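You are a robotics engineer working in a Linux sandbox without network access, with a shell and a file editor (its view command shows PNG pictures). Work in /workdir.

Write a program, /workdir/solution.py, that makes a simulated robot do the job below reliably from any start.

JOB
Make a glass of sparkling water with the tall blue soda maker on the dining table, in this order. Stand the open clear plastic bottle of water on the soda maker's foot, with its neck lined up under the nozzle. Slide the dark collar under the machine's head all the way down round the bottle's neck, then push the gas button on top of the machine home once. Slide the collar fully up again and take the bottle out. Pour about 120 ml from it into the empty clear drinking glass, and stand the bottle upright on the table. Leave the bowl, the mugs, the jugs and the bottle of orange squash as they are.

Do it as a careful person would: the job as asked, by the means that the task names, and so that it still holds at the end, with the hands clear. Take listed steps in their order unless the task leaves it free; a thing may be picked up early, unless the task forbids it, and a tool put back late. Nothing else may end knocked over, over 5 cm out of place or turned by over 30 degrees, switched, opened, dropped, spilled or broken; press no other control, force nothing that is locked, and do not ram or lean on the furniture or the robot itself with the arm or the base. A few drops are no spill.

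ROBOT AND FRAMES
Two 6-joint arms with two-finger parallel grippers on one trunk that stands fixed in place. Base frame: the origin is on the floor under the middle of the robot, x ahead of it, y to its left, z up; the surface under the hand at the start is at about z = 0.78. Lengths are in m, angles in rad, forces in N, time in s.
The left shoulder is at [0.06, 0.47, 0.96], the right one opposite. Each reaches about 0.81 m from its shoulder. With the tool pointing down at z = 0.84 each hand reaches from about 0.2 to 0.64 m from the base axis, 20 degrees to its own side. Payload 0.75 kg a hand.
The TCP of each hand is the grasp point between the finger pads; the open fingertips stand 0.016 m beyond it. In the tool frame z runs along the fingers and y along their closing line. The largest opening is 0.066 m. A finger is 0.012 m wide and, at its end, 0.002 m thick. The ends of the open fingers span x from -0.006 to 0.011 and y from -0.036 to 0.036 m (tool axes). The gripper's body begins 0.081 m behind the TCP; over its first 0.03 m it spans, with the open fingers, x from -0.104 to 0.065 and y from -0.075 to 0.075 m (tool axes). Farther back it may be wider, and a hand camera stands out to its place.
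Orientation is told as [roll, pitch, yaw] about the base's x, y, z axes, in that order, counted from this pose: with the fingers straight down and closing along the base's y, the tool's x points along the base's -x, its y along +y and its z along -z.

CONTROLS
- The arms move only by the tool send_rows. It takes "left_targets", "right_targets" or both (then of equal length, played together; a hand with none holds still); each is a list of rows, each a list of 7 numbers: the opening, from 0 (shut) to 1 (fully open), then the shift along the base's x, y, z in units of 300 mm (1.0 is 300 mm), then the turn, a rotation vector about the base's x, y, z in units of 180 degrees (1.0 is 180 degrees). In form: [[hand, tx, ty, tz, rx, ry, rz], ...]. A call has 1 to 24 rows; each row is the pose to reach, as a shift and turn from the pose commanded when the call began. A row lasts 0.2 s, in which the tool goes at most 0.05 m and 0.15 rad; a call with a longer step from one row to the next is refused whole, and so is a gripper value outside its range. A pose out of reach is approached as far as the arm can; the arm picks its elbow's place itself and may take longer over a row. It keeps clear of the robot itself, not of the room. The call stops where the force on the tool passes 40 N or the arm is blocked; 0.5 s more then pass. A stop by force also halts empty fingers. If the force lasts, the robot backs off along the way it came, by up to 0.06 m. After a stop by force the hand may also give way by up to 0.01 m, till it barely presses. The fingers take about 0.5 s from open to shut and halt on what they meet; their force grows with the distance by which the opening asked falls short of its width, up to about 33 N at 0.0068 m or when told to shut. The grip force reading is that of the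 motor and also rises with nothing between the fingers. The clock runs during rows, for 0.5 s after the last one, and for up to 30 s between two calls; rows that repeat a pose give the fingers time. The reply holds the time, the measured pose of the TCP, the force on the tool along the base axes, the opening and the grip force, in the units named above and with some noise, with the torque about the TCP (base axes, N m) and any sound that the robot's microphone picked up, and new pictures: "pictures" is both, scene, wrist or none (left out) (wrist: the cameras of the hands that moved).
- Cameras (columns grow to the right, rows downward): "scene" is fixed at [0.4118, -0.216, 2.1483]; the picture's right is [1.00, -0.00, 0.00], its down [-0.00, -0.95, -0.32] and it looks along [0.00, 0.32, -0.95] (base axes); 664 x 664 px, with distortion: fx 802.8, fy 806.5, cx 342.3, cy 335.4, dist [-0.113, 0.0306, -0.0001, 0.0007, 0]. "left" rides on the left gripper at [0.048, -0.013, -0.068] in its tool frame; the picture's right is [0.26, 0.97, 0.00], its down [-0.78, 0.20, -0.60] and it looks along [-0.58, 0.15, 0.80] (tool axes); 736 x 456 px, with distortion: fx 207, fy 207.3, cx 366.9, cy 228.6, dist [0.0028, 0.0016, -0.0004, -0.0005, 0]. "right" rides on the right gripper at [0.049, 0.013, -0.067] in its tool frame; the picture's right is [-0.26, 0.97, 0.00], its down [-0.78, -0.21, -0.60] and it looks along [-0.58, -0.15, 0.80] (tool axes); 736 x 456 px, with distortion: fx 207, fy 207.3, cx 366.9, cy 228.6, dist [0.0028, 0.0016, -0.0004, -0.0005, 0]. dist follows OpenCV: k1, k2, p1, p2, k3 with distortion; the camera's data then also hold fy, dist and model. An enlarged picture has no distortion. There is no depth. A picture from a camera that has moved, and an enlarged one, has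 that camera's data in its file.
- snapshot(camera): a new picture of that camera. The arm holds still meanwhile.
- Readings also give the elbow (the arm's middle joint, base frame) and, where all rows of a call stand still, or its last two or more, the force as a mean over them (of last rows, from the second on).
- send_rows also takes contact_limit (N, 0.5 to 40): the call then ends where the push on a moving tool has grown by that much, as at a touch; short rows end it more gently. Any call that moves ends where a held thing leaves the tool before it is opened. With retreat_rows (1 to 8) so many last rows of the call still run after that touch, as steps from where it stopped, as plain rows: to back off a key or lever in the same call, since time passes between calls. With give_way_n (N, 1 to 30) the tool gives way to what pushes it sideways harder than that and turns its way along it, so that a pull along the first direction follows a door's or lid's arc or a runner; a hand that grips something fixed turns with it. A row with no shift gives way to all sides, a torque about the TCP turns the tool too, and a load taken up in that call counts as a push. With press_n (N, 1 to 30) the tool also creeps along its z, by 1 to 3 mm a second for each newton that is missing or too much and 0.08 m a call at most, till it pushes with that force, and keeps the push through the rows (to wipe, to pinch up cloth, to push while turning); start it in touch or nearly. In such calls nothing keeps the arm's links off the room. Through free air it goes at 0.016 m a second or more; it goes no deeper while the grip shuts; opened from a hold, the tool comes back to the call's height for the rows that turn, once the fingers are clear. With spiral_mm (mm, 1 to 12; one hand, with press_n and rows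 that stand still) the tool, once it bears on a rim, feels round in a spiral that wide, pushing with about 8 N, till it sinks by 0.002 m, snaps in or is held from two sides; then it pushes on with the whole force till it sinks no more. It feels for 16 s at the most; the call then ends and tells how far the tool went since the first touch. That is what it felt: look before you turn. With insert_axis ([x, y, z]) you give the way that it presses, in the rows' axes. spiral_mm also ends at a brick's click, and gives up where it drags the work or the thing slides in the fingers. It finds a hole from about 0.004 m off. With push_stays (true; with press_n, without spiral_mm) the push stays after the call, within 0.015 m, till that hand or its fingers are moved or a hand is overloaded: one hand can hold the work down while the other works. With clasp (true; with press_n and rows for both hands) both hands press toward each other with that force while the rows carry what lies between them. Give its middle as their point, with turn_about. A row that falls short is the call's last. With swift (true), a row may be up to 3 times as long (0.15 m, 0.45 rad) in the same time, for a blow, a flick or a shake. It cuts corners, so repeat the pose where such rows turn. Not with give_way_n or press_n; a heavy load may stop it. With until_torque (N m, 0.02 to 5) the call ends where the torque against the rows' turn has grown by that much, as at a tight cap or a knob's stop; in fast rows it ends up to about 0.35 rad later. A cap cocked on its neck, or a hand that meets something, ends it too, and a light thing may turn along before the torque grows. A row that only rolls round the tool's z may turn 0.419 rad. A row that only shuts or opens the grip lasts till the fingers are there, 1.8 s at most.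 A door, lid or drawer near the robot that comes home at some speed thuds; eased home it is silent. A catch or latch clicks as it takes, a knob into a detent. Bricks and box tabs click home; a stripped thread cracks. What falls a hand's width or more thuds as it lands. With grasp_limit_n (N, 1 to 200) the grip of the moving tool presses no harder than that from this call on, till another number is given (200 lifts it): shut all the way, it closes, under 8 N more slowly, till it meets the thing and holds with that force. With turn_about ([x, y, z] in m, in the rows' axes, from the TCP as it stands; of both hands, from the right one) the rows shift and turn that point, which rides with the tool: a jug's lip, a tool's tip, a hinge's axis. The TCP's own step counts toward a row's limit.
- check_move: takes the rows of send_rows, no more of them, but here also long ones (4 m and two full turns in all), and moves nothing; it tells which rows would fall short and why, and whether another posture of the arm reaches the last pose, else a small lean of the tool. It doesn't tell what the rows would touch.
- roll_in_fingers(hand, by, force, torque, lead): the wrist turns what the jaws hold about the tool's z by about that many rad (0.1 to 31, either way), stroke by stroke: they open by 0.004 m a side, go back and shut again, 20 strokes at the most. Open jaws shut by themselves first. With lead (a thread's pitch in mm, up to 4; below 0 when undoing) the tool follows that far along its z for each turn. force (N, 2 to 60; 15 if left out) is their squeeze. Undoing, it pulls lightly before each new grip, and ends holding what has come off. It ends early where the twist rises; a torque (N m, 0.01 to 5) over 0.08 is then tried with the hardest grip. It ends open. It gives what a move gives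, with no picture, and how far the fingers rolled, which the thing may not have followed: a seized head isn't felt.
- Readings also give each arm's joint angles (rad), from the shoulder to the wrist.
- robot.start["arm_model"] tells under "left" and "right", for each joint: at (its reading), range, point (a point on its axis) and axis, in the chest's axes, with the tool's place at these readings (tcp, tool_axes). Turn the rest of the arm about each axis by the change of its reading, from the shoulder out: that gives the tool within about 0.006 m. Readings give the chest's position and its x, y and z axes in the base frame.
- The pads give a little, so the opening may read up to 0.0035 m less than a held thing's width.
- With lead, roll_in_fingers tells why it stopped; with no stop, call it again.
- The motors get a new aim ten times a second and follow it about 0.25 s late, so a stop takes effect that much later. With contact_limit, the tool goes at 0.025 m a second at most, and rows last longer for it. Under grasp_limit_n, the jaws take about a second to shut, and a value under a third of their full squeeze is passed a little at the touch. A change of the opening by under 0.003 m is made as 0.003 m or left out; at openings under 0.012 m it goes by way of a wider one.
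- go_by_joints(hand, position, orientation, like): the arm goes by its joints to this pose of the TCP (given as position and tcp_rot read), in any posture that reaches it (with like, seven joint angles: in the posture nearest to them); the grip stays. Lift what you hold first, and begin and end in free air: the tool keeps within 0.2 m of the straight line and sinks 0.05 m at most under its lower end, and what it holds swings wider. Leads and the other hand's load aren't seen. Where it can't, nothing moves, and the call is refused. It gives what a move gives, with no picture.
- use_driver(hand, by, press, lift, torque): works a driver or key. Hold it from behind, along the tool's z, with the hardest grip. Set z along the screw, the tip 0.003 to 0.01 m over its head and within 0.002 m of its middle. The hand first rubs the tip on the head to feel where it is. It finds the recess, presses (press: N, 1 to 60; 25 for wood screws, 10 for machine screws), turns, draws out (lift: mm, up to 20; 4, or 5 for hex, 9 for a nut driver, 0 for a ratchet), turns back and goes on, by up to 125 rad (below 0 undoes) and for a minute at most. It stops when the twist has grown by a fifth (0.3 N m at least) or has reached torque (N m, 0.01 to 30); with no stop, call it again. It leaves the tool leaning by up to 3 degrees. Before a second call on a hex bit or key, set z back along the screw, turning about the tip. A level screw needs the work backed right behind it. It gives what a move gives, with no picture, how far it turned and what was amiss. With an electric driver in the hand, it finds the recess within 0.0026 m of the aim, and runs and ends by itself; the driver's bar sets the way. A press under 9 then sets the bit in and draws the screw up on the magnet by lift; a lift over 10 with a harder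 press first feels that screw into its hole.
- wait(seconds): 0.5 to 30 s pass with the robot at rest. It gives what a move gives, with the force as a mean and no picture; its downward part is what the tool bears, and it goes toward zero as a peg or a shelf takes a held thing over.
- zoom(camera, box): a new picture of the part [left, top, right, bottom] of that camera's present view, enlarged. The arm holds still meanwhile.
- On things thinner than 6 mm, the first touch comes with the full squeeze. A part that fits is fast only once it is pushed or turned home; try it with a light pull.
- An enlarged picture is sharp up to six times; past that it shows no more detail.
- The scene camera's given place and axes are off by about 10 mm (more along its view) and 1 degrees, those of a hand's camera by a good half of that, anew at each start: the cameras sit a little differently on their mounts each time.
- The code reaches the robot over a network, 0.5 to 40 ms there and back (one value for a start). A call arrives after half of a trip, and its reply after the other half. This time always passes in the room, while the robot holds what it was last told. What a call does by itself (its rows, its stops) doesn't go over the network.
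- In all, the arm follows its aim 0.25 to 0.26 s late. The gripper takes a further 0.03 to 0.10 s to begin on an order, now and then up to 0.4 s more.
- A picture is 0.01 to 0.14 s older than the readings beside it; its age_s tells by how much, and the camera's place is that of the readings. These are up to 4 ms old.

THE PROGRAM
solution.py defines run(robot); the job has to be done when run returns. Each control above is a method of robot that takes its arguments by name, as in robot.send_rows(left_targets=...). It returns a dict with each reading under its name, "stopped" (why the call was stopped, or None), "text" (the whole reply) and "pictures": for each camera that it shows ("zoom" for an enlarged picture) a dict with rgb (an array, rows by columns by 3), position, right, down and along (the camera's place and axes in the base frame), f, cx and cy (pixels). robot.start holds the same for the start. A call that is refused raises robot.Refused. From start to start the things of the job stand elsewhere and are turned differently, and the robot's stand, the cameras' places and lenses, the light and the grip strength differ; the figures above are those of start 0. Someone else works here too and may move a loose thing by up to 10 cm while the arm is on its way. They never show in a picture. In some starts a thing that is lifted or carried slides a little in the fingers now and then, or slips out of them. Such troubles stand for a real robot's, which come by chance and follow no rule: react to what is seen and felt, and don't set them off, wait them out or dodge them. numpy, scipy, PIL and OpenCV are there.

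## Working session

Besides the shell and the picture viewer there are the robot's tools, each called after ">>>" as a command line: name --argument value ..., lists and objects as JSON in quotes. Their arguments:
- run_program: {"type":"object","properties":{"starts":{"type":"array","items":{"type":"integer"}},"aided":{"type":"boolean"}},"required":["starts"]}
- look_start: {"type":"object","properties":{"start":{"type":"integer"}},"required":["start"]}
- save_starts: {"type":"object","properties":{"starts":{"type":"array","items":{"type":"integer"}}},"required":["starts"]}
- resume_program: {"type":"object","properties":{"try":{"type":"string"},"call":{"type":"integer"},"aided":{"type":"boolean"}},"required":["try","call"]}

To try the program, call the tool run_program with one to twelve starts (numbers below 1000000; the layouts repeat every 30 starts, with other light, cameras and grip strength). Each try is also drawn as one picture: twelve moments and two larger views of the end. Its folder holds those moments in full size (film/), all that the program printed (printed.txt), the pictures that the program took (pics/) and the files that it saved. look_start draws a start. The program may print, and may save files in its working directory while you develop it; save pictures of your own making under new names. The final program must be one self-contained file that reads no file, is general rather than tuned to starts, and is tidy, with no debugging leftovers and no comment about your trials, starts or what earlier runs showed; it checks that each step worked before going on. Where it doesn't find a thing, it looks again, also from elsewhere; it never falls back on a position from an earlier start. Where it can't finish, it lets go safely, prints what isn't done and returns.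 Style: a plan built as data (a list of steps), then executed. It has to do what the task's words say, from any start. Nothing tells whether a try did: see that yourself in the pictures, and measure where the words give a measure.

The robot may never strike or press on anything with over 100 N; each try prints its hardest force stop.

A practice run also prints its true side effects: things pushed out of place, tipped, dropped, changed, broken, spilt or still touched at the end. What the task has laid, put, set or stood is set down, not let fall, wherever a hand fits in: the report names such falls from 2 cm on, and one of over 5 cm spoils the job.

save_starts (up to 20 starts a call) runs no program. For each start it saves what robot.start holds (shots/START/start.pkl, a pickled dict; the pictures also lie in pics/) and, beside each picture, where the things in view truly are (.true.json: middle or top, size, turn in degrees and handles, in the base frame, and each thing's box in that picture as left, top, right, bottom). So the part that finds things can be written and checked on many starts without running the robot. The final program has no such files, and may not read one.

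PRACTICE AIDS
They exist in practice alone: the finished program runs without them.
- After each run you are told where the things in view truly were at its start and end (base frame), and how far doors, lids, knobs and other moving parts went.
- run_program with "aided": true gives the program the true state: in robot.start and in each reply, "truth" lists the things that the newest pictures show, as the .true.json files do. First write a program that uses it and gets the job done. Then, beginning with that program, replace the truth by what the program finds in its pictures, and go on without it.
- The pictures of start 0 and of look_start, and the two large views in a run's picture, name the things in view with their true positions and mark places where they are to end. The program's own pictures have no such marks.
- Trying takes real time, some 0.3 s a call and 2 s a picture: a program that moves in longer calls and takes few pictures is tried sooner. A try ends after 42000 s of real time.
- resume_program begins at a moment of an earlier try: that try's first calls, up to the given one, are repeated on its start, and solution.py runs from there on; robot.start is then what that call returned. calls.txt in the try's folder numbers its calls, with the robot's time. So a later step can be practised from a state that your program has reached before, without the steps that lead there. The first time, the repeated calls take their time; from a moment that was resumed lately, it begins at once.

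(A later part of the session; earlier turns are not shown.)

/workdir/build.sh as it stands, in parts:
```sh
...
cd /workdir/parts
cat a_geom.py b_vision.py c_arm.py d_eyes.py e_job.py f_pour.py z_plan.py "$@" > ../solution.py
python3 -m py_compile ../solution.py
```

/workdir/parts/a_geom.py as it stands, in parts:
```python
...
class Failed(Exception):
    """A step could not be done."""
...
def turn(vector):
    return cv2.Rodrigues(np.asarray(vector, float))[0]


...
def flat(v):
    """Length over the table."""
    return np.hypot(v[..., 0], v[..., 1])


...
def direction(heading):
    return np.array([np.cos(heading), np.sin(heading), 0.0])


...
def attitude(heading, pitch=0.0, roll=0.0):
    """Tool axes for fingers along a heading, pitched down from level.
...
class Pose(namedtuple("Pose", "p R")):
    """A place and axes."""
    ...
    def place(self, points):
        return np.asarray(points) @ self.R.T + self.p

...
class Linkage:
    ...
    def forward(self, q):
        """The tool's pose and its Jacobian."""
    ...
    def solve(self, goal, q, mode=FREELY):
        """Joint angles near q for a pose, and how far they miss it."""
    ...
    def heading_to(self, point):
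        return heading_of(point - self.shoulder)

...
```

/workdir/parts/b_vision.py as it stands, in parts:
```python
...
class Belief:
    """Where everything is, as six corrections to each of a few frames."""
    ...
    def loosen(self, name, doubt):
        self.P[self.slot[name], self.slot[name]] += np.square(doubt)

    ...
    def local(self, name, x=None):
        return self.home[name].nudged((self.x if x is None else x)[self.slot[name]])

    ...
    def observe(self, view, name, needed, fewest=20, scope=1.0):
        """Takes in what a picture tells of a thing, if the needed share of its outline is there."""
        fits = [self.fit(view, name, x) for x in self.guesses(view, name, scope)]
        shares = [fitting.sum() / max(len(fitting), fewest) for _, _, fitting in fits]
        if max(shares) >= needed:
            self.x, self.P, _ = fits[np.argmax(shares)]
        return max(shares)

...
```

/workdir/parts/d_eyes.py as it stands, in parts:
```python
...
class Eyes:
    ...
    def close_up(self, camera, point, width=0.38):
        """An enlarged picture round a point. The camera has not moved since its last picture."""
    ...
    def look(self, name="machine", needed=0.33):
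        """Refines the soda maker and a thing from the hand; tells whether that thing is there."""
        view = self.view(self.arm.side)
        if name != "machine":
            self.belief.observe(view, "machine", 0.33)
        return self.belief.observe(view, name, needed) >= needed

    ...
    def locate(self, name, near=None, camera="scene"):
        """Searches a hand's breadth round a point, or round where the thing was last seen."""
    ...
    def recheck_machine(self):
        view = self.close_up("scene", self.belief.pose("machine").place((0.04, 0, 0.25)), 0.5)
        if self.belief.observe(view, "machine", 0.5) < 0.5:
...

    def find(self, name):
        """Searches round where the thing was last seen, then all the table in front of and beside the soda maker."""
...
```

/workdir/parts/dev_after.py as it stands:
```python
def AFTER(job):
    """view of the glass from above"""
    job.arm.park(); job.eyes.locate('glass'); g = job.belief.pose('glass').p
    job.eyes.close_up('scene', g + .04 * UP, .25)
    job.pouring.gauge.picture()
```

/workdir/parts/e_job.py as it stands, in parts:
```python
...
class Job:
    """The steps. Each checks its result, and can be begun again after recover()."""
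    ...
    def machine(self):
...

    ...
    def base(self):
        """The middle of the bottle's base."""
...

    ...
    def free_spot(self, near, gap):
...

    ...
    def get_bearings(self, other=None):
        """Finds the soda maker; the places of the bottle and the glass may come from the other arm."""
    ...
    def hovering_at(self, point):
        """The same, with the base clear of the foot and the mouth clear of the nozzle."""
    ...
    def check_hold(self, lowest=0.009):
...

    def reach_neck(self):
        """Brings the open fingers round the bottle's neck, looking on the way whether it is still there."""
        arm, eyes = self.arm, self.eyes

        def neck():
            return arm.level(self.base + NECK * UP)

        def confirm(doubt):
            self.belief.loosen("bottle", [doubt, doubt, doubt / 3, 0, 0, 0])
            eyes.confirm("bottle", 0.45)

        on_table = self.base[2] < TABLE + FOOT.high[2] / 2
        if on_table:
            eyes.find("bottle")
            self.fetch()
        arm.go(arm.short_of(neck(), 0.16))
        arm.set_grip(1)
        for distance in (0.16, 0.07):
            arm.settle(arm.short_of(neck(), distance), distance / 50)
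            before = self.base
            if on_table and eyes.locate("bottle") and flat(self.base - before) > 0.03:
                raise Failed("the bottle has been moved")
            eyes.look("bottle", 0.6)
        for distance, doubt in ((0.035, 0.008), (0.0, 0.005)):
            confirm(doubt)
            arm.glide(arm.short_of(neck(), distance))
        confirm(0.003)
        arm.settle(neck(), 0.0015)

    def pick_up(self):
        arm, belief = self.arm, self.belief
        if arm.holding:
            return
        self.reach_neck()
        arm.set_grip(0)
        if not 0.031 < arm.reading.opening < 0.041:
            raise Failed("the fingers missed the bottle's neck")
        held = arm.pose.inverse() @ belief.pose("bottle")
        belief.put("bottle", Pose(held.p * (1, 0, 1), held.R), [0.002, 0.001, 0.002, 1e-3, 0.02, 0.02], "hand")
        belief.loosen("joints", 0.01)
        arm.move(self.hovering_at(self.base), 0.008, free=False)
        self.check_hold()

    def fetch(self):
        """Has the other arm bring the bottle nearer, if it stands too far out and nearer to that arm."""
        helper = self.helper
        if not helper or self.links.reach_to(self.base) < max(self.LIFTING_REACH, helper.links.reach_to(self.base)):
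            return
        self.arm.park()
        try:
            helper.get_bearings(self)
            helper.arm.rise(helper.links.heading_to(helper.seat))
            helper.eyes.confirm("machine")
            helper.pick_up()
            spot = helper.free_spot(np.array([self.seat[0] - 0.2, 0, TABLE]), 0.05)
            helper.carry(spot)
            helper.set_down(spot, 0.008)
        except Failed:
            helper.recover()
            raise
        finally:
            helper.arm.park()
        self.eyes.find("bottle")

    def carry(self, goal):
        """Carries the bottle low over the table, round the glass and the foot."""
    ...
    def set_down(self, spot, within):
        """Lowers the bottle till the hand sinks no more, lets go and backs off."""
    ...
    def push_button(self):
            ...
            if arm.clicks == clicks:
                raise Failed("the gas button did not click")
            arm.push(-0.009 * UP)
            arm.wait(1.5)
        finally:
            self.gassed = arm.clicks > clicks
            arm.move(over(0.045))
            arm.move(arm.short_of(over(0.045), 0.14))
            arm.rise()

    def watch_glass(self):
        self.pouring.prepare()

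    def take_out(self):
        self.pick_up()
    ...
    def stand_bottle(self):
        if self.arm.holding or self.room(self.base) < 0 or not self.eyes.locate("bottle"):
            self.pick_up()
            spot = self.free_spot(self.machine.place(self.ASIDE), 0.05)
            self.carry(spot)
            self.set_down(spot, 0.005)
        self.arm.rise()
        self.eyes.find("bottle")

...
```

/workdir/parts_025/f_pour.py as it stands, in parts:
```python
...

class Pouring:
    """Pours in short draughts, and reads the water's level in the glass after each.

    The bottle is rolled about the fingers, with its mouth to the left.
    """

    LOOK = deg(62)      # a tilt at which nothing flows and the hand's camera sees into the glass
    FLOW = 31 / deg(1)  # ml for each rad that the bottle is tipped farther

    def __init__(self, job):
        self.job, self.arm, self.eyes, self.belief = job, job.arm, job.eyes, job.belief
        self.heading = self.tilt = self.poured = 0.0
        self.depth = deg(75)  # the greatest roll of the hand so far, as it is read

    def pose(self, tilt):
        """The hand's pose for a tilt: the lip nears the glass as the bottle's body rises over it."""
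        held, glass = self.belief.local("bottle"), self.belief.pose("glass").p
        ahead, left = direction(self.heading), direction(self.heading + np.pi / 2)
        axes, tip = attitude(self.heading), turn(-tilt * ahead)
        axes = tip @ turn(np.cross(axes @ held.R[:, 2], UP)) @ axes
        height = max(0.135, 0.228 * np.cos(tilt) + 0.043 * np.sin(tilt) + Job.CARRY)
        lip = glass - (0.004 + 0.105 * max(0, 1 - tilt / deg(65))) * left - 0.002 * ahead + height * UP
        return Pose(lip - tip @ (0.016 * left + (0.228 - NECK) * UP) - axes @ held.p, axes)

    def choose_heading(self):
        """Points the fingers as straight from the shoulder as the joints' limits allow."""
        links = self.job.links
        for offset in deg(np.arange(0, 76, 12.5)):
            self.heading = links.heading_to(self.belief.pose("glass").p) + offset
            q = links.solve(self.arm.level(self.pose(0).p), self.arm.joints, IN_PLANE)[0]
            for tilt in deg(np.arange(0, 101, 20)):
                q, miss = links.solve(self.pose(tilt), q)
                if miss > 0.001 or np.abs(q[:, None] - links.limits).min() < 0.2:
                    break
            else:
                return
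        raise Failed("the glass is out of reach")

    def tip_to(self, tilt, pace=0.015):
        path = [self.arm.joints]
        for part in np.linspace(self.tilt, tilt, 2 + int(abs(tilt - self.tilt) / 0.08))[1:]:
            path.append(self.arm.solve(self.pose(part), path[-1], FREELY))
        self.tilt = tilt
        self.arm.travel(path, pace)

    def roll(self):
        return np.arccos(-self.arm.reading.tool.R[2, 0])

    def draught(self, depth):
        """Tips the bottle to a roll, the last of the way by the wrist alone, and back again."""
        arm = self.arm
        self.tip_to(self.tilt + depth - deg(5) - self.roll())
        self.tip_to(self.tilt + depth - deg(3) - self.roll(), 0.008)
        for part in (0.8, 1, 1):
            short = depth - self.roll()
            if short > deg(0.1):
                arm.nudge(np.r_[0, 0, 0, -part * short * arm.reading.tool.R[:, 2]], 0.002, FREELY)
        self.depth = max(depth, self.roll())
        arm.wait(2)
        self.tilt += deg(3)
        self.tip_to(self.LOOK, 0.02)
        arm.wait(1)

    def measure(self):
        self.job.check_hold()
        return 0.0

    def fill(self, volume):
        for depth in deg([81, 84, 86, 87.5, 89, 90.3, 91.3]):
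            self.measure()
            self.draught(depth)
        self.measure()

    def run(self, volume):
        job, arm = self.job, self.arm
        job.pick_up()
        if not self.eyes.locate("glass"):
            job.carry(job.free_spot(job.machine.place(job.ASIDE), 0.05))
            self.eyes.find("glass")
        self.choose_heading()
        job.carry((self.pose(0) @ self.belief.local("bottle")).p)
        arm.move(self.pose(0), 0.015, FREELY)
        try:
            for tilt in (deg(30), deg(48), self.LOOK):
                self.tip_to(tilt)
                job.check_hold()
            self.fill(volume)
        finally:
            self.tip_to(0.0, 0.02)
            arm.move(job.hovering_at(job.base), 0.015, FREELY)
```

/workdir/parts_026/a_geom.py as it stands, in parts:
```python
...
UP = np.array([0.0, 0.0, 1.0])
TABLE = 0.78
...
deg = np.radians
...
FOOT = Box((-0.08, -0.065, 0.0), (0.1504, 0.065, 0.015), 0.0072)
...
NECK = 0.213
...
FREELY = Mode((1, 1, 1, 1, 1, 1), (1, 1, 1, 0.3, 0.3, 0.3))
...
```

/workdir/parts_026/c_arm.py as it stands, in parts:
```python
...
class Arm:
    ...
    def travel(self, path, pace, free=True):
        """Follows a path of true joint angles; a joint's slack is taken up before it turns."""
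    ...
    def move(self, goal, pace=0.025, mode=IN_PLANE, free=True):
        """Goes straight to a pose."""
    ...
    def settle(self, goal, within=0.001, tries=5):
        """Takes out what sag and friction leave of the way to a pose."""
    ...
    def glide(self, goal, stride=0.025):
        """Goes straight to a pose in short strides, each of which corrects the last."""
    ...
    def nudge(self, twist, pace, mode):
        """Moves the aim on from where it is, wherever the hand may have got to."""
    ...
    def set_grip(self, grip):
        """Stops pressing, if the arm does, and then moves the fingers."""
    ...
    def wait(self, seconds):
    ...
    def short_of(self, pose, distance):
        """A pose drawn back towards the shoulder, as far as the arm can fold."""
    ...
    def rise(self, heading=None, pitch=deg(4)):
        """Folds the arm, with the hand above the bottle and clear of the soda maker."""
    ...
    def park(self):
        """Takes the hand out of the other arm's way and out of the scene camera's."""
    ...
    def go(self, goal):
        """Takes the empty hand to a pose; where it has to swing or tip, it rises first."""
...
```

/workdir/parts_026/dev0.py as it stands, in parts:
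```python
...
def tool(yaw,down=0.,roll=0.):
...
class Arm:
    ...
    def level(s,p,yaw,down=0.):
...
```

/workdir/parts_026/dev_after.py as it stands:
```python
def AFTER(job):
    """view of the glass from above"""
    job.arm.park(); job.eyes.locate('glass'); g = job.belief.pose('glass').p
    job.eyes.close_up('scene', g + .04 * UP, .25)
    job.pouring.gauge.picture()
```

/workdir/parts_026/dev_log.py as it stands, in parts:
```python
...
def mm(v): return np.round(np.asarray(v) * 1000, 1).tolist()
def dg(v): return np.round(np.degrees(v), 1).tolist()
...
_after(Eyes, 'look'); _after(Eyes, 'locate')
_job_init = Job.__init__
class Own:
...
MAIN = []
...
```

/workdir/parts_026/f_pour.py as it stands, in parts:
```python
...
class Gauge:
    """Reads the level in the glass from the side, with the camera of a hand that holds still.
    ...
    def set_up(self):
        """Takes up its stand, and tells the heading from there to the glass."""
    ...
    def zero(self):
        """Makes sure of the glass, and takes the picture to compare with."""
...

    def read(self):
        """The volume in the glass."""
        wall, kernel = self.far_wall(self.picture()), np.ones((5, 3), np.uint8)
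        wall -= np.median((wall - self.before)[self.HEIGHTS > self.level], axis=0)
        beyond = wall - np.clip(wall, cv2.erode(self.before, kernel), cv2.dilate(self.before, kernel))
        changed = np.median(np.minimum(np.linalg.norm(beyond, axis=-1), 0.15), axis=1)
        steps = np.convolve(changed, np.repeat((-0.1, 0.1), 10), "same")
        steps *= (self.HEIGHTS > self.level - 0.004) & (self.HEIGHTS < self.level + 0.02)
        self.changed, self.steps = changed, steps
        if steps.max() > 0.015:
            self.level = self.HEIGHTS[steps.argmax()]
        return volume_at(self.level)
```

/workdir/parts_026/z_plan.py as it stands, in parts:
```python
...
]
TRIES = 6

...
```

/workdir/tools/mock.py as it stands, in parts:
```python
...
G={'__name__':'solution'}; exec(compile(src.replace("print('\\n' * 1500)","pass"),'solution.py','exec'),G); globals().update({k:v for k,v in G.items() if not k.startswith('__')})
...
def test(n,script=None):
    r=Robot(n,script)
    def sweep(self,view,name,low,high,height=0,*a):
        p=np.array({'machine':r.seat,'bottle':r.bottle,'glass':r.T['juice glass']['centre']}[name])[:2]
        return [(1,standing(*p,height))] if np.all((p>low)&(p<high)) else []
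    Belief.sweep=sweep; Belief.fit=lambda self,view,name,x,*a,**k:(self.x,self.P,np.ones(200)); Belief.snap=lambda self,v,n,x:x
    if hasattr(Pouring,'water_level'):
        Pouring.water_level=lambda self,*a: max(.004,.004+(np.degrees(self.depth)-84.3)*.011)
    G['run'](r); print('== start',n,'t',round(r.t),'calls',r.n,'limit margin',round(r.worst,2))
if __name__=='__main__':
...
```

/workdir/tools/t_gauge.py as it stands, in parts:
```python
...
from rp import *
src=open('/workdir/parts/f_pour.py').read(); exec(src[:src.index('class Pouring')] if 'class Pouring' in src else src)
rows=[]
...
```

```bash
cd /workdir && cat > tools/sub.py <<'E'
def sub(f,*pairs):
    f='/workdir/parts/'+f
    s=open(f).read()
    for a,b in pairs:
        assert s.count(a)==1,(f,a,s.count(a))
        s=s.replace(a,b)
    open(f,'w').write(s)
def between(f,a,b,new):
    f='/workdir/parts/'+f
    s=open(f).read(); i=s.index(a); j=s.index(b,i) if b else len(s)
    open(f,'w').write(s[:i]+new+s[j:])
E
python3 - <<'E'
import sys; sys.path.insert(0,'tools')
from sub import *
between('e_job.py','    def reach_neck(self)','    def pick_up(self)','''    def reach_neck(self):
        """Brings the open fingers round the bottle's neck, looking on the way whether it is still there."""
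        arm, eyes = self.arm, self.eyes
        on_table = self.base[2] < TABLE + FOOT.high[2] / 2

        def neck(distance):
            return arm.short_of(arm.level(self.base + NECK * UP), distance)

        def halt(distance):
            arm.settle(neck(distance), distance / 50)
            before = self.base
            if on_table and eyes.locate("bottle") and flat(self.base - before) > 0.03:
                raise Failed("the bottle has been moved")

        def confirm(doubt):
            self.belief.loosen("bottle", [doubt, doubt, doubt / 3, 0, 0, 0])
            eyes.confirm("bottle", 0.45)

        if on_table:
            eyes.find("bottle")
            self.fetch()
        arm.go(neck(0.16))
        arm.set_grip(1)
        halt(0.16)
        eyes.look("bottle", 0.6)
        halt(0.07)
        confirm(0.008)
        arm.glide(neck(0.035))
        confirm(0.005)
        arm.glide(neck(0))
        confirm(0.003)
        arm.settle(neck(0), 0.0015)

''')
sub('e_job.py',
 ('''            spot = self.free_spot(self.machine.place(self.ASIDE), 0.05)
            self.carry(spot)
            self.set_down(spot, 0.005)
        self.arm.rise()
''','''            spot = self.free_spot(self.base, 0.05)
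            self.carry(spot)
            self.set_down(spot, 0.005)
        self.arm.park()
'''),
 ('''        arm.rise()
        arm.rise(self.links.heading_to(self.seat))
        self.belief.loosen("machine", [0.008, 0.008, 0, 0, 0, 0.04])
        self.eyes.recheck_machine()
        self.eyes.look()
''','''        arm.park()
        self.belief.loosen("machine", [0.008, 0.008, 0, 0, 0, 0.04])
        self.eyes.recheck_machine()
        self.eyes.locate("bottle")
        arm.rise(self.links.heading_to(self.seat))
        self.eyes.look()
'''))
sub('z_plan.py',('TRIES = 6','TRIES = 8'))
sub('f_pour.py',('        self.changed, self.steps = changed, steps\n',''))
open('parts/f_pour.py','a').write('''

class Pouring:
    """Rolls the bottle about the fingers, with its mouth to the left, till the gauge reads the volume."""

    ASKEW = deg(64)  # between the fingers and the gauge's line of sight, which passes beside the bottle
    SHORT = 10       # the most by which the volume may fall short

    def __init__(self, job):
        self.job, self.arm, self.eyes, self.belief = job, job.arm, job.eyes, job.belief
        self.gauge = Gauge(job.helper)
        self.heading = self.poured = 0.0

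    @property
    def bottle(self):
        return self.belief.pose("bottle", self.arm.reading)

    @property
    def tilt(self):
        return np.arctan2(self.bottle.R[:, 2] @ direction(self.heading + np.pi / 2), self.bottle.R[2, 2])

    def pose(self, tilt):
        """The hand's pose for a tilt: the neck nears the glass as the bottle's body rises."""
        held, axes = self.belief.local("bottle"), attitude(self.heading)
        axes = turn(-tilt * direction(self.heading)) @ turn(np.cross(axes @ held.R[:, 2], UP)) @ axes
        aside = 0.022 + 0.115 * max(0, 1 - tilt / deg(65))
        height = max(0.159, NECK * np.cos(tilt) + 0.055 * np.sin(tilt) + Job.CARRY)
        neck = self.belief.pose("glass").p + aside * direction(self.heading - np.pi / 2) + height * UP
        return Pose(neck - axes @ held.p, axes)

    def prepare(self):
        self.arm.park()
        self.eyes.find("glass")
        self.job.helper.get_bearings(self.job)
        self.heading = self.gauge.set_up() - self.ASKEW

    def tip_to(self, tilt, pace=0.015):
        path = [self.arm.joints]
        for part in np.linspace(self.tilt, tilt, 2 + int(abs(tilt - self.tilt) / 0.08))[1:]:
            path.append(self.arm.solve(self.pose(part), path[-1], FREELY))
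        self.arm.travel(path, pace)

    def aim(self, tilt):
        """Tips the bottle, and sees from the hand and from above where its mouth has got to."""
        self.tip_to(tilt)
        self.job.check_hold(0.005)
        self.belief.loosen("joints", 0.01)
        self.belief.observe(self.eyes.close_up("scene", self.bottle.place(-0.08 * UP)), "bottle", 0.45)

    def roll(self, angle):
        """Tips the bottle on by the wrist alone."""
        self.arm.nudge(np.r_[0, 0, 0, -angle * self.arm.reading.tool.R[:, 2]], 0.02, FREELY)

    def trickle(self, volume):
        """Tips on in small steps till the water runs, and keeps it running gently till there is enough."""
        readings = [self.poured] * 2
        while len(readings) < 80 and self.tilt < deg(95):
            missing, gain = volume - self.poured, self.poured - readings[-2]
            if missing < 0.3 * gain + 2:
                return
            running = self.poured > readings[0] + 5
            self.roll(deg(0.5) * (gain < min(24, missing / 2)) if running else deg(1.2))
            readings.append(self.poured)
            self.poured = self.gauge.read()
        raise Failed("too little water has run")

    def run(self, volume):
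        job, arm = self.job, self.arm
        if self.poured >= volume - self.SHORT:
            return
        if not arm.holding:
            self.prepare()
            job.take_out()
        job.carry((self.pose(0) @ self.belief.local("bottle")).p)
        job.check_hold(0.005)
        try:
            arm.move(self.pose(0), 0.015, FREELY)
            for tilt in deg([35, 55, 68]):
                self.aim(tilt)
            arm.move(self.pose(deg(70)), 0.01, FREELY)
            self.gauge.zero()
            while self.poured < volume - self.SHORT:
                self.trickle(volume)
                self.roll(deg(-10))
                arm.wait(1.5)
                self.poured = self.gauge.read()
        finally:
            self.tip_to(0.0, 0.02)
            arm.move(job.hovering_at(job.base), 0.015, FREELY)
''')
E
cat parts/f_pour.py | sed -n 58,70p
```

```text
        beyond = wall - np.clip(wall, cv2.erode(self.before, kernel), cv2.dilate(self.before, kernel))
        changed = np.median(np.minimum(np.linalg.norm(beyond, axis=-1), 0.15), axis=1)
        steps = np.convolve(changed, np.repeat((-0.1, 0.1), 10), "same")
        steps *= (self.HEIGHTS > self.level - 0.004) & (self.HEIGHTS < self.level + 0.02)
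        if steps.max() > 0.015:
            self.level = self.HEIGHTS[steps.argmax()]
        return volume_at(self.level)


class Pouring:
    """Rolls the bottle about the fingers, with its mouth to the left, till the gauge reads the volume."""

    ASKEW = deg(64)  # between the fingers and the gauge's line of sight, which passes beside the bottle
```

```bash
cd /workdir && python3 - <<'E'
s=open('tools/mock.py').read()
a=s[s.index("    if hasattr(Pouring,'water_level')"):s.index("    G['run'](r)")]
s=s.replace(a,'''    def read(self):
        t=r.A['left'].K.forward(r.A['left'].q)[0]@r.A['left'].rest; tilt=np.degrees(np.arccos(-t.R[2,0])); v=getattr(self,'v',0); self.v=v+.35*max(0,28*(tilt-84)-v)
        if 'V' in os.environ: print(round(tilt,1),round(self.v))
        return self.v
    Gauge.read=read
''').replace("; Belief.snap=lambda self,v,n,x:x","; Belief.guesses=lambda self,*a:[self.x]")
open('tools/mock.py','w').write(s)
s=open('tools/t_gauge.py').read()
s=s.replace("src=open('/workdir/parts/f_pour.py').read();","src=open('/workdir/parts/f_pour.py').read().replace('        if steps.max() >','        self.changed, self.steps = changed, steps\\n        if steps.max() >');")
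open('tools/t_gauge.py','w').write(s)
s=open('parts/dev_log.py').read()
s=s.replace("_job_init = Job.__init__","""_read = Gauge.read
def _logged_read(self):
    v = _read(self); p = MAIN[0].pouring; b = p.bottle
    print(f"   gauge {v:.0f} ml tilt {dg(p.tilt)} lip {mm(turn(-p.heading * UP) @ (b.place((0.228 - NECK) * UP) - p.belief.pose('glass').p))}"); return v
Gauge.read = _logged_read
_job_init = Job.__init__""")
open('parts/dev_log.py','w').write(s)
E
./build.sh && V=1 python3 tools/mock.py 0 | tr '\n' ';'; python3 tools/mock.py 1,2,3,4,5,6,7,8,9,10,11,12,13,14,15,16,17,18,19,20,21,22,23,24,25,26,27,28,29 | grep "Try\|==\|Err\|File\|Not"
```

```text
Done: find the soda maker, the bottle and the glass.;Done: stand the bottle under the nozzle.;Done: slide the collar down.;Done: push the gas button.;Done: slide the collar up.;Done: point the right hand's camera at the glass.;Done: take the bottle out.;71.2 0;72.4 0;73.6 0;74.8 0;76.0 0;77.2 0;78.4 0;79.6 0;80.8 0;82.0 0;83.1 0;84.3 3;85.5 17;86.0 31;86.0 40;86.5 51;87.0 63;87.5 76;87.5 84;87.5 89;88.0 98;88.0 103;88.0 107;88.0 109;88.0 110;88.5 116;78.5 116;Done: pour 120 ml into the glass.;Done: stand the bottle on the table.;== start 0 t 330 calls 343 limit margin 0.14;Trying to stand the bottle under the nozzle: the bottle's neck is not under the nozzle.
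== start 1 t 379 calls 397 limit margin 0.14
Trying to stand the bottle under the nozzle: the bottle's neck is not under the nozzle.
== start 2 t 374 calls 389 limit margin 0.16
Trying to stand the bottle under the nozzle: the bottle's neck is not under the nozzle.
== start 3 t 377 calls 390 limit margin 0.16
== start 4 t 314 calls 332 limit margin 0.14
== start 5 t 300 calls 303 limit margin 0.15
== start 6 t 385 calls 390 limit margin 0.32
Trying to stand the bottle under the nozzle: the bottle's neck is not under the nozzle.
== start 7 t 428 calls 443 limit margin 0.15
== start 8 t 311 calls 317 limit margin 0.15
== start 9 t 376 calls 387 limit margin 0.15
== start 10 t 387 calls 407 limit margin 0.14
Trying to stand the bottle under the nozzle: the bottle's neck is not under the nozzle.
== start 11 t 390 calls 405 limit margin 0.14
== start 12 t 328 calls 342 limit margin 0.14
== start 13 t 300 calls 309 limit margin 0.15
== start 14 t 330 calls 337 limit margin 0.14
== start 15 t 311 calls 317 limit margin 0.16
== start 16 t 331 calls 342 limit margin 0.14
== start 17 t 301 calls 315 limit margin 0.17
== start 18 t 377 calls 388 limit margin 0.15
Trying to stand the bottle under the nozzle: the bottle's neck is not under the nozzle.
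== start 19 t 429 calls 448 limit margin 0.14
== start 20 t 317 calls 334 limit margin 0.15
Trying to stand the bottle under the nozzle: the bottle's neck is not under the nozzle.
== start 21 t 393 calls 408 limit margin 0.14
== start 22 t 389 calls 408 limit margin 0.14
== start 23 t 317 calls 334 limit margin 0.14
== start 24 t 314 calls 327 limit margin 0.14
== start 25 t 317 calls 334 limit margin 0.14
Trying to stand the bottle under the nozzle: the bottle's neck is not under the nozzle.
== start 26 t 445 calls 459 limit margin 0.14
== start 27 t 317 calls 337 limit margin 0.14
Trying to stand the bottle under the nozzle: the bottle's neck is not under the nozzle.
== start 28 t 390 calls 405 limit margin 0.14
== start 29 t 314 calls 332 limit margin 0.15
```

```bash
cd /workdir && ./build.sh dev_log.py dev_after.py
```

```text
(no output)
```

>>> run_program --starts '[0,2,6,7]' --aided true

```text
start 0: the program ran to its end; ended at 306 s after 294 calls; force stops 0; side effects: none; picture: runs/027_start0/film.png
truly, at the start (base frame, m): soda bottle middle [0.362, -0.013, 0.894], turned 2.0 degrees; soda maker's seat top [0.59, 0.2, 0.795], turned -90.0 degrees; soda maker collar middle [0.585, 0.2, 1.15], slid to 0.0006 (shut 0.0, open 0.095); soda maker gas button middle [0.61, 0.2, 1.236], slid to -0.0 (shut 0.0, open 0.004); juice glass middle [0.521, 0.448, 0.828], turned 114.0 degrees; dining table top [0.44, -0.08, 0.78], turned 90.0 degrees
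truly, at the end (base frame, m): soda bottle middle [0.462, 0.334, 0.894], turned 43.0 degrees; soda maker's seat top [0.589, 0.198, 0.795], turned -89.0 degrees; soda maker collar middle [0.584, 0.198, 1.151], slid to 0.0 (shut 0.0, open 0.095); soda maker gas button middle [0.609, 0.198, 1.236], slid to -0.0 (shut 0.0, open 0.004); juice glass middle [0.521, 0.448, 0.828], turned 114.0 degrees; dining table top [0.44, -0.08, 0.78], turned 90.0 degrees; soda maker middle [0.624, 0.198, 1.006], turned -89.0 degrees
truly, parts that move: soda maker collar slides from 0 (shut) to 95 (open) mm: 0.6 at the start, -0 to 95 on the way, 0 at the end; soda maker gas button slides from 0 (shut) to 4 (open) mm: -0 at the start, -0 to 4 on the way, -0 at the end; salad spinner crank turns from 0 (shut) to 360 (open) degrees: -0 at the start, -0 to -0 on the way, -0 at the end; salad spinner lid turns from 0 (shut) to 105 (open) degrees: -0 at the start, -0 to -0 on the way, -0 at the end; salad spinner basket turns from 0 (shut) to 360 (open) degrees: -0 at the start, -0 to -0 on the way, -0 at the end
err [3.7, 0.7, -0.3]; collar 0.0/-0.0022
286 t301 move<let_go<set_down<stand_bottle [-234.1, 177.8, 212.1] F[12, -3, -7] pitch -0.6 roll 6.1 op 0.066
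287 t302 swing<rise<park<stand_bottle [-203.9, 167.3, 333.0] F[1, -2, -11] pitch 5.0 roll 6.6 op 0.066
288 t304 swing<rise<park<stand_bottle [-227.9, 440.7, 335.9] F[-1, -1, -7] pitch 4.9 roll 6.6 op 0.066
   289 locate ('bottle',) -> 1.0 [0.63, 0.63, 0.18] base [-125.8, 138.1, 0.3] bottle true [-127.0, 136.0, 114.0] tilt 0 err [1.3, 2.1, 0.3]; glass true [-68.0, 250.0, 48.0] tilt 0 err [3.7, 0.6, -0.3]; collar 0.0/-0.0022
Done: stand the bottle on the table.
290 t305 swing<rise<park<AFTER [-228.1, 442.0, 336.7] F[-2, 1, -6] pitch 4.9 roll 6.5 op 0.066
291 t306 swing<rise<park<AFTER [-227.8, 441.5, 337.0] F[-2, -2, -7] pitch 4.9 roll 6.5 op 0.066
   292 locate ('glass',) -> 1.0 [0.88, 0.88, 0.88] bottle true [-127.0, 136.0, 114.0] tilt 0 err [1.3, 2.2, 0.2]; glass true [-68.0, 250.0, 48.0] tilt 0 err [3.8, 0.7, -0.3]; collar 0.0/-0.0022

start 2: the program ran to its end; ended at 312 s after 313 calls; force stops 0; side effects: none; picture: runs/027_start2/film.png
truly, at the start (base frame, m): soda bottle middle [0.355, 0.042, 0.894], turned 48.0 degrees; soda maker's seat top [0.59, 0.2, 0.795], turned -90.0 degrees; soda maker collar middle [0.585, 0.2, 1.15], slid to 0.0006 (shut 0.0, open 0.095); soda maker gas button middle [0.61, 0.2, 1.236], slid to -0.0 (shut 0.0, open 0.004); juice glass middle [0.338, 0.342, 0.828], turned 33.0 degrees; dining table top [0.44, -0.08, 0.78], turned 90.0 degrees
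truly, at the end (base frame, m): soda bottle middle [0.39, 0.199, 0.894], turned 67.0 degrees; soda maker's seat top [0.589, 0.198, 0.795], turned -90.0 degrees; soda maker collar middle [0.584, 0.198, 1.151], slid to 0.0001 (shut 0.0, open 0.095); soda maker gas button middle [0.609, 0.198, 1.236], slid to -0.0 (shut 0.0, open 0.004); juice glass middle [0.338, 0.342, 0.828], turned 32.0 degrees; dining table top [0.44, -0.08, 0.78], turned 90.0 degrees
truly, parts that move: soda maker collar slides from 0 (shut) to 95 (open) mm: 0.6 at the start, -0 to 95 on the way, 0.1 at the end; soda maker gas button slides from 0 (shut) to 4 (open) mm: -0 at the start, -0 to 4 on the way, -0 at the end; salad spinner crank turns from 0 (shut) to 360 (open) degrees: -0 at the start, -0 to -0 on the way, -0 at the end; salad spinner lid turns from 0 (shut) to 105 (open) degrees: -0 at the start, -0 to -0 on the way, -0 at the end; salad spinner basket turns from 0 (shut) to 360 (open) degrees: -0 at the start, -0 to -0 on the way, -0 at the end
err [0.4, 2.2, -0.3]; collar 0.0001/-0.0028
305 t305 move<let_go<set_down<stand_bottle [-292.2, 72.2, 217.0] F[8, -8, -10] pitch -2.5 roll 2.1 op 0.066
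306 t307 swing<rise<park<stand_bottle [-268.7, 52.7, 333.9] F[5, -3, -11] pitch 4.9 roll 6.5 op 0.066
307 t309 swing<rise<park<stand_bottle [-232.1, 443.3, 336.9] F[9, 3, -5] pitch 5.0 roll 6.5 op 0.066
   308 locate ('bottle',) -> 1.0 [0.84, 0.84, 0.84] base [-200.1, 2.8, 0.3] bottle true [-199.0, 1.0, 114.0] tilt 0 err [-1.1, 1.9, 0.3]; glass true [-251.0, 144.0, 48.0] tilt 0 err [0.4, 2.2, -0.3]; collar 0.0001/-0.0028
Done: stand the bottle on the table.
309 t310 swing<rise<park<AFTER [-232.7, 443.9, 336.9] F[7, 5, -3] pitch 5.0 roll 6.5 op 0.066
310 t311 swing<rise<park<AFTER [-232.7, 444.3, 337.0] F[8, 3, -6] pitch 5.0 roll 6.5 op 0.066
   311 locate ('glass',) -> 1.0 [0.74, 0.75, 0.75] bottle true [-199.0, 1.0, 114.0] tilt 0 err [-1.1, 1.9, 0.3]; glass true [-251.0, 144.0, 48.0] tilt 0 err [0.4, 1.9, -0.3]; collar 0.0001/-0.0028

start 6: the program ran to its end; ended at 353 s after 347 calls; force stops 0; side effects: none; picture: runs/027_start6/film.png
truly, at the start (base frame, m): soda bottle middle [0.526, -0.095, 0.894], turned -114.0 degrees; soda maker's seat top [0.59, 0.2, 0.795], turned -90.0 degrees; soda maker collar middle [0.585, 0.2, 1.15], slid to 0.0006 (shut 0.0, open 0.095); soda maker gas button middle [0.61, 0.2, 1.236], slid to -0.0 (shut 0.0, open 0.004); juice glass middle [0.391, 0.236, 0.828], turned -104.0 degrees; dining table top [0.44, -0.08, 0.78], turned 90.0 degrees
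truly, at the end (base frame, m): soda bottle middle [0.415, 0.087, 0.894], turned -86.0 degrees; soda maker's seat top [0.585, 0.195, 0.795], turned -88.0 degrees; soda maker collar middle [0.58, 0.195, 1.151], slid to 0.0 (shut 0.0, open 0.095); soda maker gas button middle [0.605, 0.196, 1.236], slid to -0.0 (shut 0.0, open 0.004); juice glass middle [0.391, 0.236, 0.828], turned -104.0 degrees; dining table top [0.44, -0.08, 0.78], turned 90.0 degrees
truly, parts that move: soda maker collar slides from 0 (shut) to 95 (open) mm: 0.6 at the start, -0 to 95 on the way, 0 at the end; soda maker gas button slides from 0 (shut) to 4 (open) mm: -0 at the start, -0 to 4 on the way, -0 at the end; salad spinner crank turns from 0 (shut) to 360 (open) degrees: -0 at the start, -0 to -0 on the way, -0 at the end; salad spinner lid turns from 0 (shut) to 105 (open) degrees: -0 at the start, -0 to -0 on the way, -0 at the end; salad spinner basket turns from 0 (shut) to 360 (open) degrees: -0 at the start, -0 to -0 on the way, -0 at the end
ilt 0 err [0.7, 5.4, -0.2]; collar 0.0/-0.0031
339 t347 move<let_go<set_down<stand_bottle [-278.7, 20.5, 217.0] F[8, -6, -9] pitch 1.7 roll 4.9 op 0.066
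340 t348 swing<rise<park<stand_bottle [-297.5, 38.7, 335.1] F[2, -2, -10] pitch 5.1 roll 7.4 op 0.066
341 t351 swing<rise<park<stand_bottle [-227.6, 451.7, 338.8] F[6, 2, 0] pitch 4.7 roll 7.2 op 0.066
   342 locate ('bottle',) -> 1.0 [0.64, 0.64, 0.64] base [-174.0, -103.7, 0.2] bottle true [-170.0, -108.0, 114.0] tilt 0 err [-4.0, 4.3, 0.2]; glass true [-194.0, 41.0, 48.0] tilt 0 err [0.7, 5.4, -0.2]; collar 0.0/-0.0031
Done: stand the bottle on the table.
343 t352 swing<rise<park<AFTER [-228.2, 452.7, 338.9] F[4, 4, -1] pitch 4.6 roll 7.1 op 0.066
344 t352 swing<rise<park<AFTER [-228.0, 452.3, 339.0] F[4, 0, 0] pitch 4.6 roll 7.1 op 0.066
   345 locate ('glass',) -> 1.0 [0.91, 0.91, 0.91] bottle true [-170.0, -108.0, 114.0] tilt 0 err [-3.9, 4.3, 0.2]; glass true [-194.0, 41.0, 48.0] tilt 0 err [0.7, 5.4, -0.2]; collar 0.0/-0.0031

start 7: the program ran to its end; ended at 449 s after 437 calls; force stops 0; side effects: none; picture: runs/027_start7/film.png
truly, at the start (base frame, m): soda bottle middle [0.39, -0.097, 0.894], turned 98.0 degrees; soda maker's seat top [0.59, 0.2, 0.795], turned -90.0 degrees; soda maker collar middle [0.585, 0.2, 1.15], slid to 0.0006 (shut 0.0, open 0.095); soda maker gas button middle [0.61, 0.2, 1.236], slid to -0.0 (shut 0.0, open 0.004); juice glass middle [0.336, 0.462, 0.828], turned 36.0 degrees; dining table top [0.44, -0.08, 0.78], turned 90.0 degrees
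truly, at the end (base frame, m): soda bottle middle [0.422, 0.288, 0.894], turned 137.0 degrees; soda maker's seat top [0.59, 0.199, 0.795], turned -90.0 degrees; soda maker collar middle [0.585, 0.199, 1.151], slid to 0.0001 (shut 0.0, open 0.095); soda maker gas button middle [0.61, 0.199, 1.236], slid to -0.0 (shut 0.0, open 0.004); juice glass middle [0.336, 0.462, 0.828], turned 36.0 degrees; dining table top [0.44, -0.08, 0.78], turned 90.0 degrees; soda maker middle [0.625, 0.199, 1.006], turned -90.0 degrees
truly, parts that move: soda maker collar slides from 0 (shut) to 95 (open) mm: 0.6 at the start, -0 to 95 on the way, 0.1 at the end; soda maker gas button slides from 0 (shut) to 4 (open) mm: -0 at the start, -0 to 4 on the way, -0 at the end; salad spinner lid turns from 0 (shut) to 105 (open) degrees: -0 at the start, -0 to -0 on the way, -0 at the end; salad spinner crank turns from 0 (shut) to 360 (open) degrees: -0 at the start, -0 to -0 on the way, -0 at the end; salad spinner basket turns from 0 (shut) to 360 (open) degrees: -0 at the start, -0 to -0 on the way, -0 at the end
2.0, -0.0]; collar 0.0001/-0.0028
429 t444 move<let_go<set_down<stand_bottle [-249.8, 133.7, 215.4] F[10, -8, -13] pitch 1.8 roll 2.6 op 0.0659
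430 t445 swing<rise<park<stand_bottle [-221.4, 120.4, 334.1] F[4, -2, -11] pitch 4.7 roll 4.7 op 0.0659
431 t447 swing<rise<park<stand_bottle [-227.2, 437.4, 338.1] F[-4, -3, -5] pitch 4.7 roll 4.7 op 0.0659
   432 locate ('bottle',) -> 1.0 [0.66, 0.66, 0.66] base [-167.9, 90.4, 0.3] bottle true [-168.0, 89.0, 114.0] tilt 0 err [0.2, 1.3, 0.3]; glass true [-254.0, 263.0, 48.0] tilt 0 err [1.4, 2.0, 0.0]; collar 0.0001/-0.0028
Done: stand the bottle on the table.
433 t448 swing<rise<park<AFTER [-227.4, 438.8, 338.6] F[0, 2, -8] pitch 4.7 roll 4.7 op 0.0659
434 t449 swing<rise<park<AFTER [-227.3, 438.0, 338.8] F[0, -2, -4] pitch 4.7 roll 4.7 op 0.0659
   435 locate ('glass',) -> 1.0 [0.73, 0.73, 0.73] bottle true [-168.0, 89.0, 114.0] tilt 0 err [0.2, 1.3, 0.3]; glass true [-254.0, 263.0, 48.0] tilt 0 err [1.6, 2.2, -0.0]; collar 0.0001/-0.0028
```

```bash
cd /workdir; for s in 0 2 6 7; do echo == $s; grep "Trying\|Not done\|Traceback\|!!" runs/027_start$s/printed.txt | cut -c1-200; grep "gauge" runs/027_start$s/printed.txt | grep ml | sed 's/   gauge //; s/ ml tilt /@/; s/ lip//' | tail -22 | tr '\n' ';'; echo; done
```

```text
== 0
119 t126 push<push_button [8.2, 4.9, 474.1] F[22, -10, 17] pitch 26.7 roll 27.1 op 0.0 !! None ['heard: click']
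0@71.0 [-1.1, -7.1, 163.1];0@72.5 [-1.3, -6.6, 162.8];0@73.6 [-1.5, -5.8, 161.9];0@74.5 [-1.7, -6.0, 161.5];0@75.9 [-1.6, -6.9, 161.2];0@76.9 [-1.6, -5.7, 160.3];0@78.3 [-1.8, -6.2, 159.7];0@79.2 [-1.9, -6.1, 159.9];0@80.7 [-2.1, -5.6, 158.8];0@82.0 [-2.0, -5.5, 157.0];0@82.9 [-2.0, -5.4, 156.8];0@84.2 [-1.9, -5.1, 156.4];-2@85.6 [-1.8, -6.4, 156.1];-4@86.6 [-2.0, -5.3, 155.7];18@88.2 [-2.2, -5.2, 155.3];52@89.0 [-2.2, -5.6, 155.0];69@89.1 [-2.3, -5.6, 154.8];86@89.2 [-2.5, -5.5, 154.6];103@89.2 [-2.6, -5.5, 154.3];108@89.3 [-2.6, -5.4, 154.2];115@89.3 [-2.7, -5.3, 154.1];119@79.9 [-2.5, -6.7, 156.8];
== 2
133 t133 push<push_button [8.7, 2.9, 473.8] F[22, -10, 14] pitch 26.4 roll 26.5 op 0.0 !! None ['heard: click']
0@73.8 [0.4, -6.0, 162.8];0@74.6 [0.4, -5.9, 162.6];0@75.8 [0.4, -5.9, 162.4];0@76.5 [0.4, -5.8, 162.3];0@78.1 [0.4, -5.8, 162.0];0@79.4 [0.4, -5.6, 161.7];0@80.6 [0.4, -5.6, 161.6];0@81.3 [0.4, -5.5, 161.5];0@82.9 [0.6, -5.0, 161.0];0@83.7 [0.6, -5.0, 160.8];-9@85.6 [0.6, -4.9, 160.5];19@86.8 [0.7, -4.8, 160.3];20@88.0 [0.7, -4.8, 160.3];55@88.0 [0.6, -4.9, 160.4];73@88.0 [0.7, -5.0, 160.5];72@88.0 [0.6, -4.9, 160.8];82@88.5 [0.6, -5.0, 160.7];105@89.0 [0.6, -5.1, 160.7];101@89.1 [0.6, -5.1, 160.7];112@89.1 [0.6, -5.1, 160.7];119@89.1 [0.6, -5.1, 160.8];123@79.4 [0.3, -5.0, 162.6];
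== 6
168 t176 push<push_button [7.4, 4.5, 476.8] F[16, -7, 11] pitch 25.8 roll 27.9 op 0.0 !! None ['heard: click']
Trying to push the gas button: a place is out of reach.
0@72.0 [0.2, -7.4, 161.9];0@73.2 [0.1, -7.1, 161.6];0@74.2 [0.1, -7.1, 161.2];0@75.5 [-0.0, -7.5, 161.2];0@76.3 [0.4, -6.5, 160.4];0@78.1 [0.3, -6.5, 160.5];0@79.1 [0.4, -6.4, 160.2];0@79.9 [0.4, -6.4, 159.9];0@81.5 [0.3, -5.6, 159.1];0@82.9 [0.3, -6.4, 159.3];0@83.4 [0.1, -5.2, 158.3];0@85.0 [0.2, -5.2, 158.2];-2@86.1 [0.2, -5.3, 158.0];-10@87.5 [0.2, -5.5, 157.8];23@88.7 [0.3, -5.6, 157.7];55@88.9 [0.4, -5.7, 157.7];63@89.0 [0.4, -5.7, 157.8];76@89.0 [0.5, -5.9, 157.8];78@89.7 [0.4, -6.0, 157.7];93@90.2 [0.5, -6.1, 157.6];118@90.3 [0.5, -6.1, 157.6];119@80.7 [0.7, -6.8, 159.8];
== 7
74 t79 move<pick_up<seat_bottle [-188.2, -208.7, 248.9] F[-1, 1, -1] pitch -1.3 roll 1.5 op 0.0 !! stopped in row 8 (left hand): the held thing left the tool; the commanded pose is now the measured on
Trying to stand the bottle under the nozzle: stopped in row 8 (left hand): the held thing left the tool; the commanded pose is now the measured one.
201 t213 push<push_button [7.9, 4.5, 472.6] F[19, -10, 16] pitch 26.3 roll 25.3 op 0.0 !! None ['heard: click']
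Trying to pour 120 ml into the glass: the bottle has slid in the fingers.
0@75.9 [-0.6, -5.3, 157.9];0@77.6 [-0.6, -5.4, 157.9];0@78.7 [-0.7, -5.3, 157.3];0@80.0 [-0.7, -5.3, 157.2];0@81.5 [-0.8, -5.3, 157.2];0@81.9 [-0.8, -5.3, 156.5];0@83.3 [-0.8, -5.3, 156.1];0@84.9 [-1.1, -4.8, 155.8];0@85.9 [-1.2, -4.7, 155.8];-9@87.1 [-1.1, -5.2, 155.6];10@88.7 [-1.2, -4.5, 155.2];47@88.8 [-1.1, -5.0, 155.3];66@88.8 [-1.0, -5.1, 155.3];72@88.8 [-1.0, -5.1, 155.3];86@89.4 [-0.6, -5.2, 155.5];94@89.4 [-0.6, -5.2, 155.5];97@89.4 [-0.6, -5.1, 155.6];108@89.6 [-1.1, -4.1, 155.4];108@89.7 [-1.2, -4.3, 155.4];115@89.8 [-1.1, -4.5, 155.5];119@89.8 [-1.0, -4.6, 155.5];126@80.3 [-0.6, -6.3, 157.4];
```

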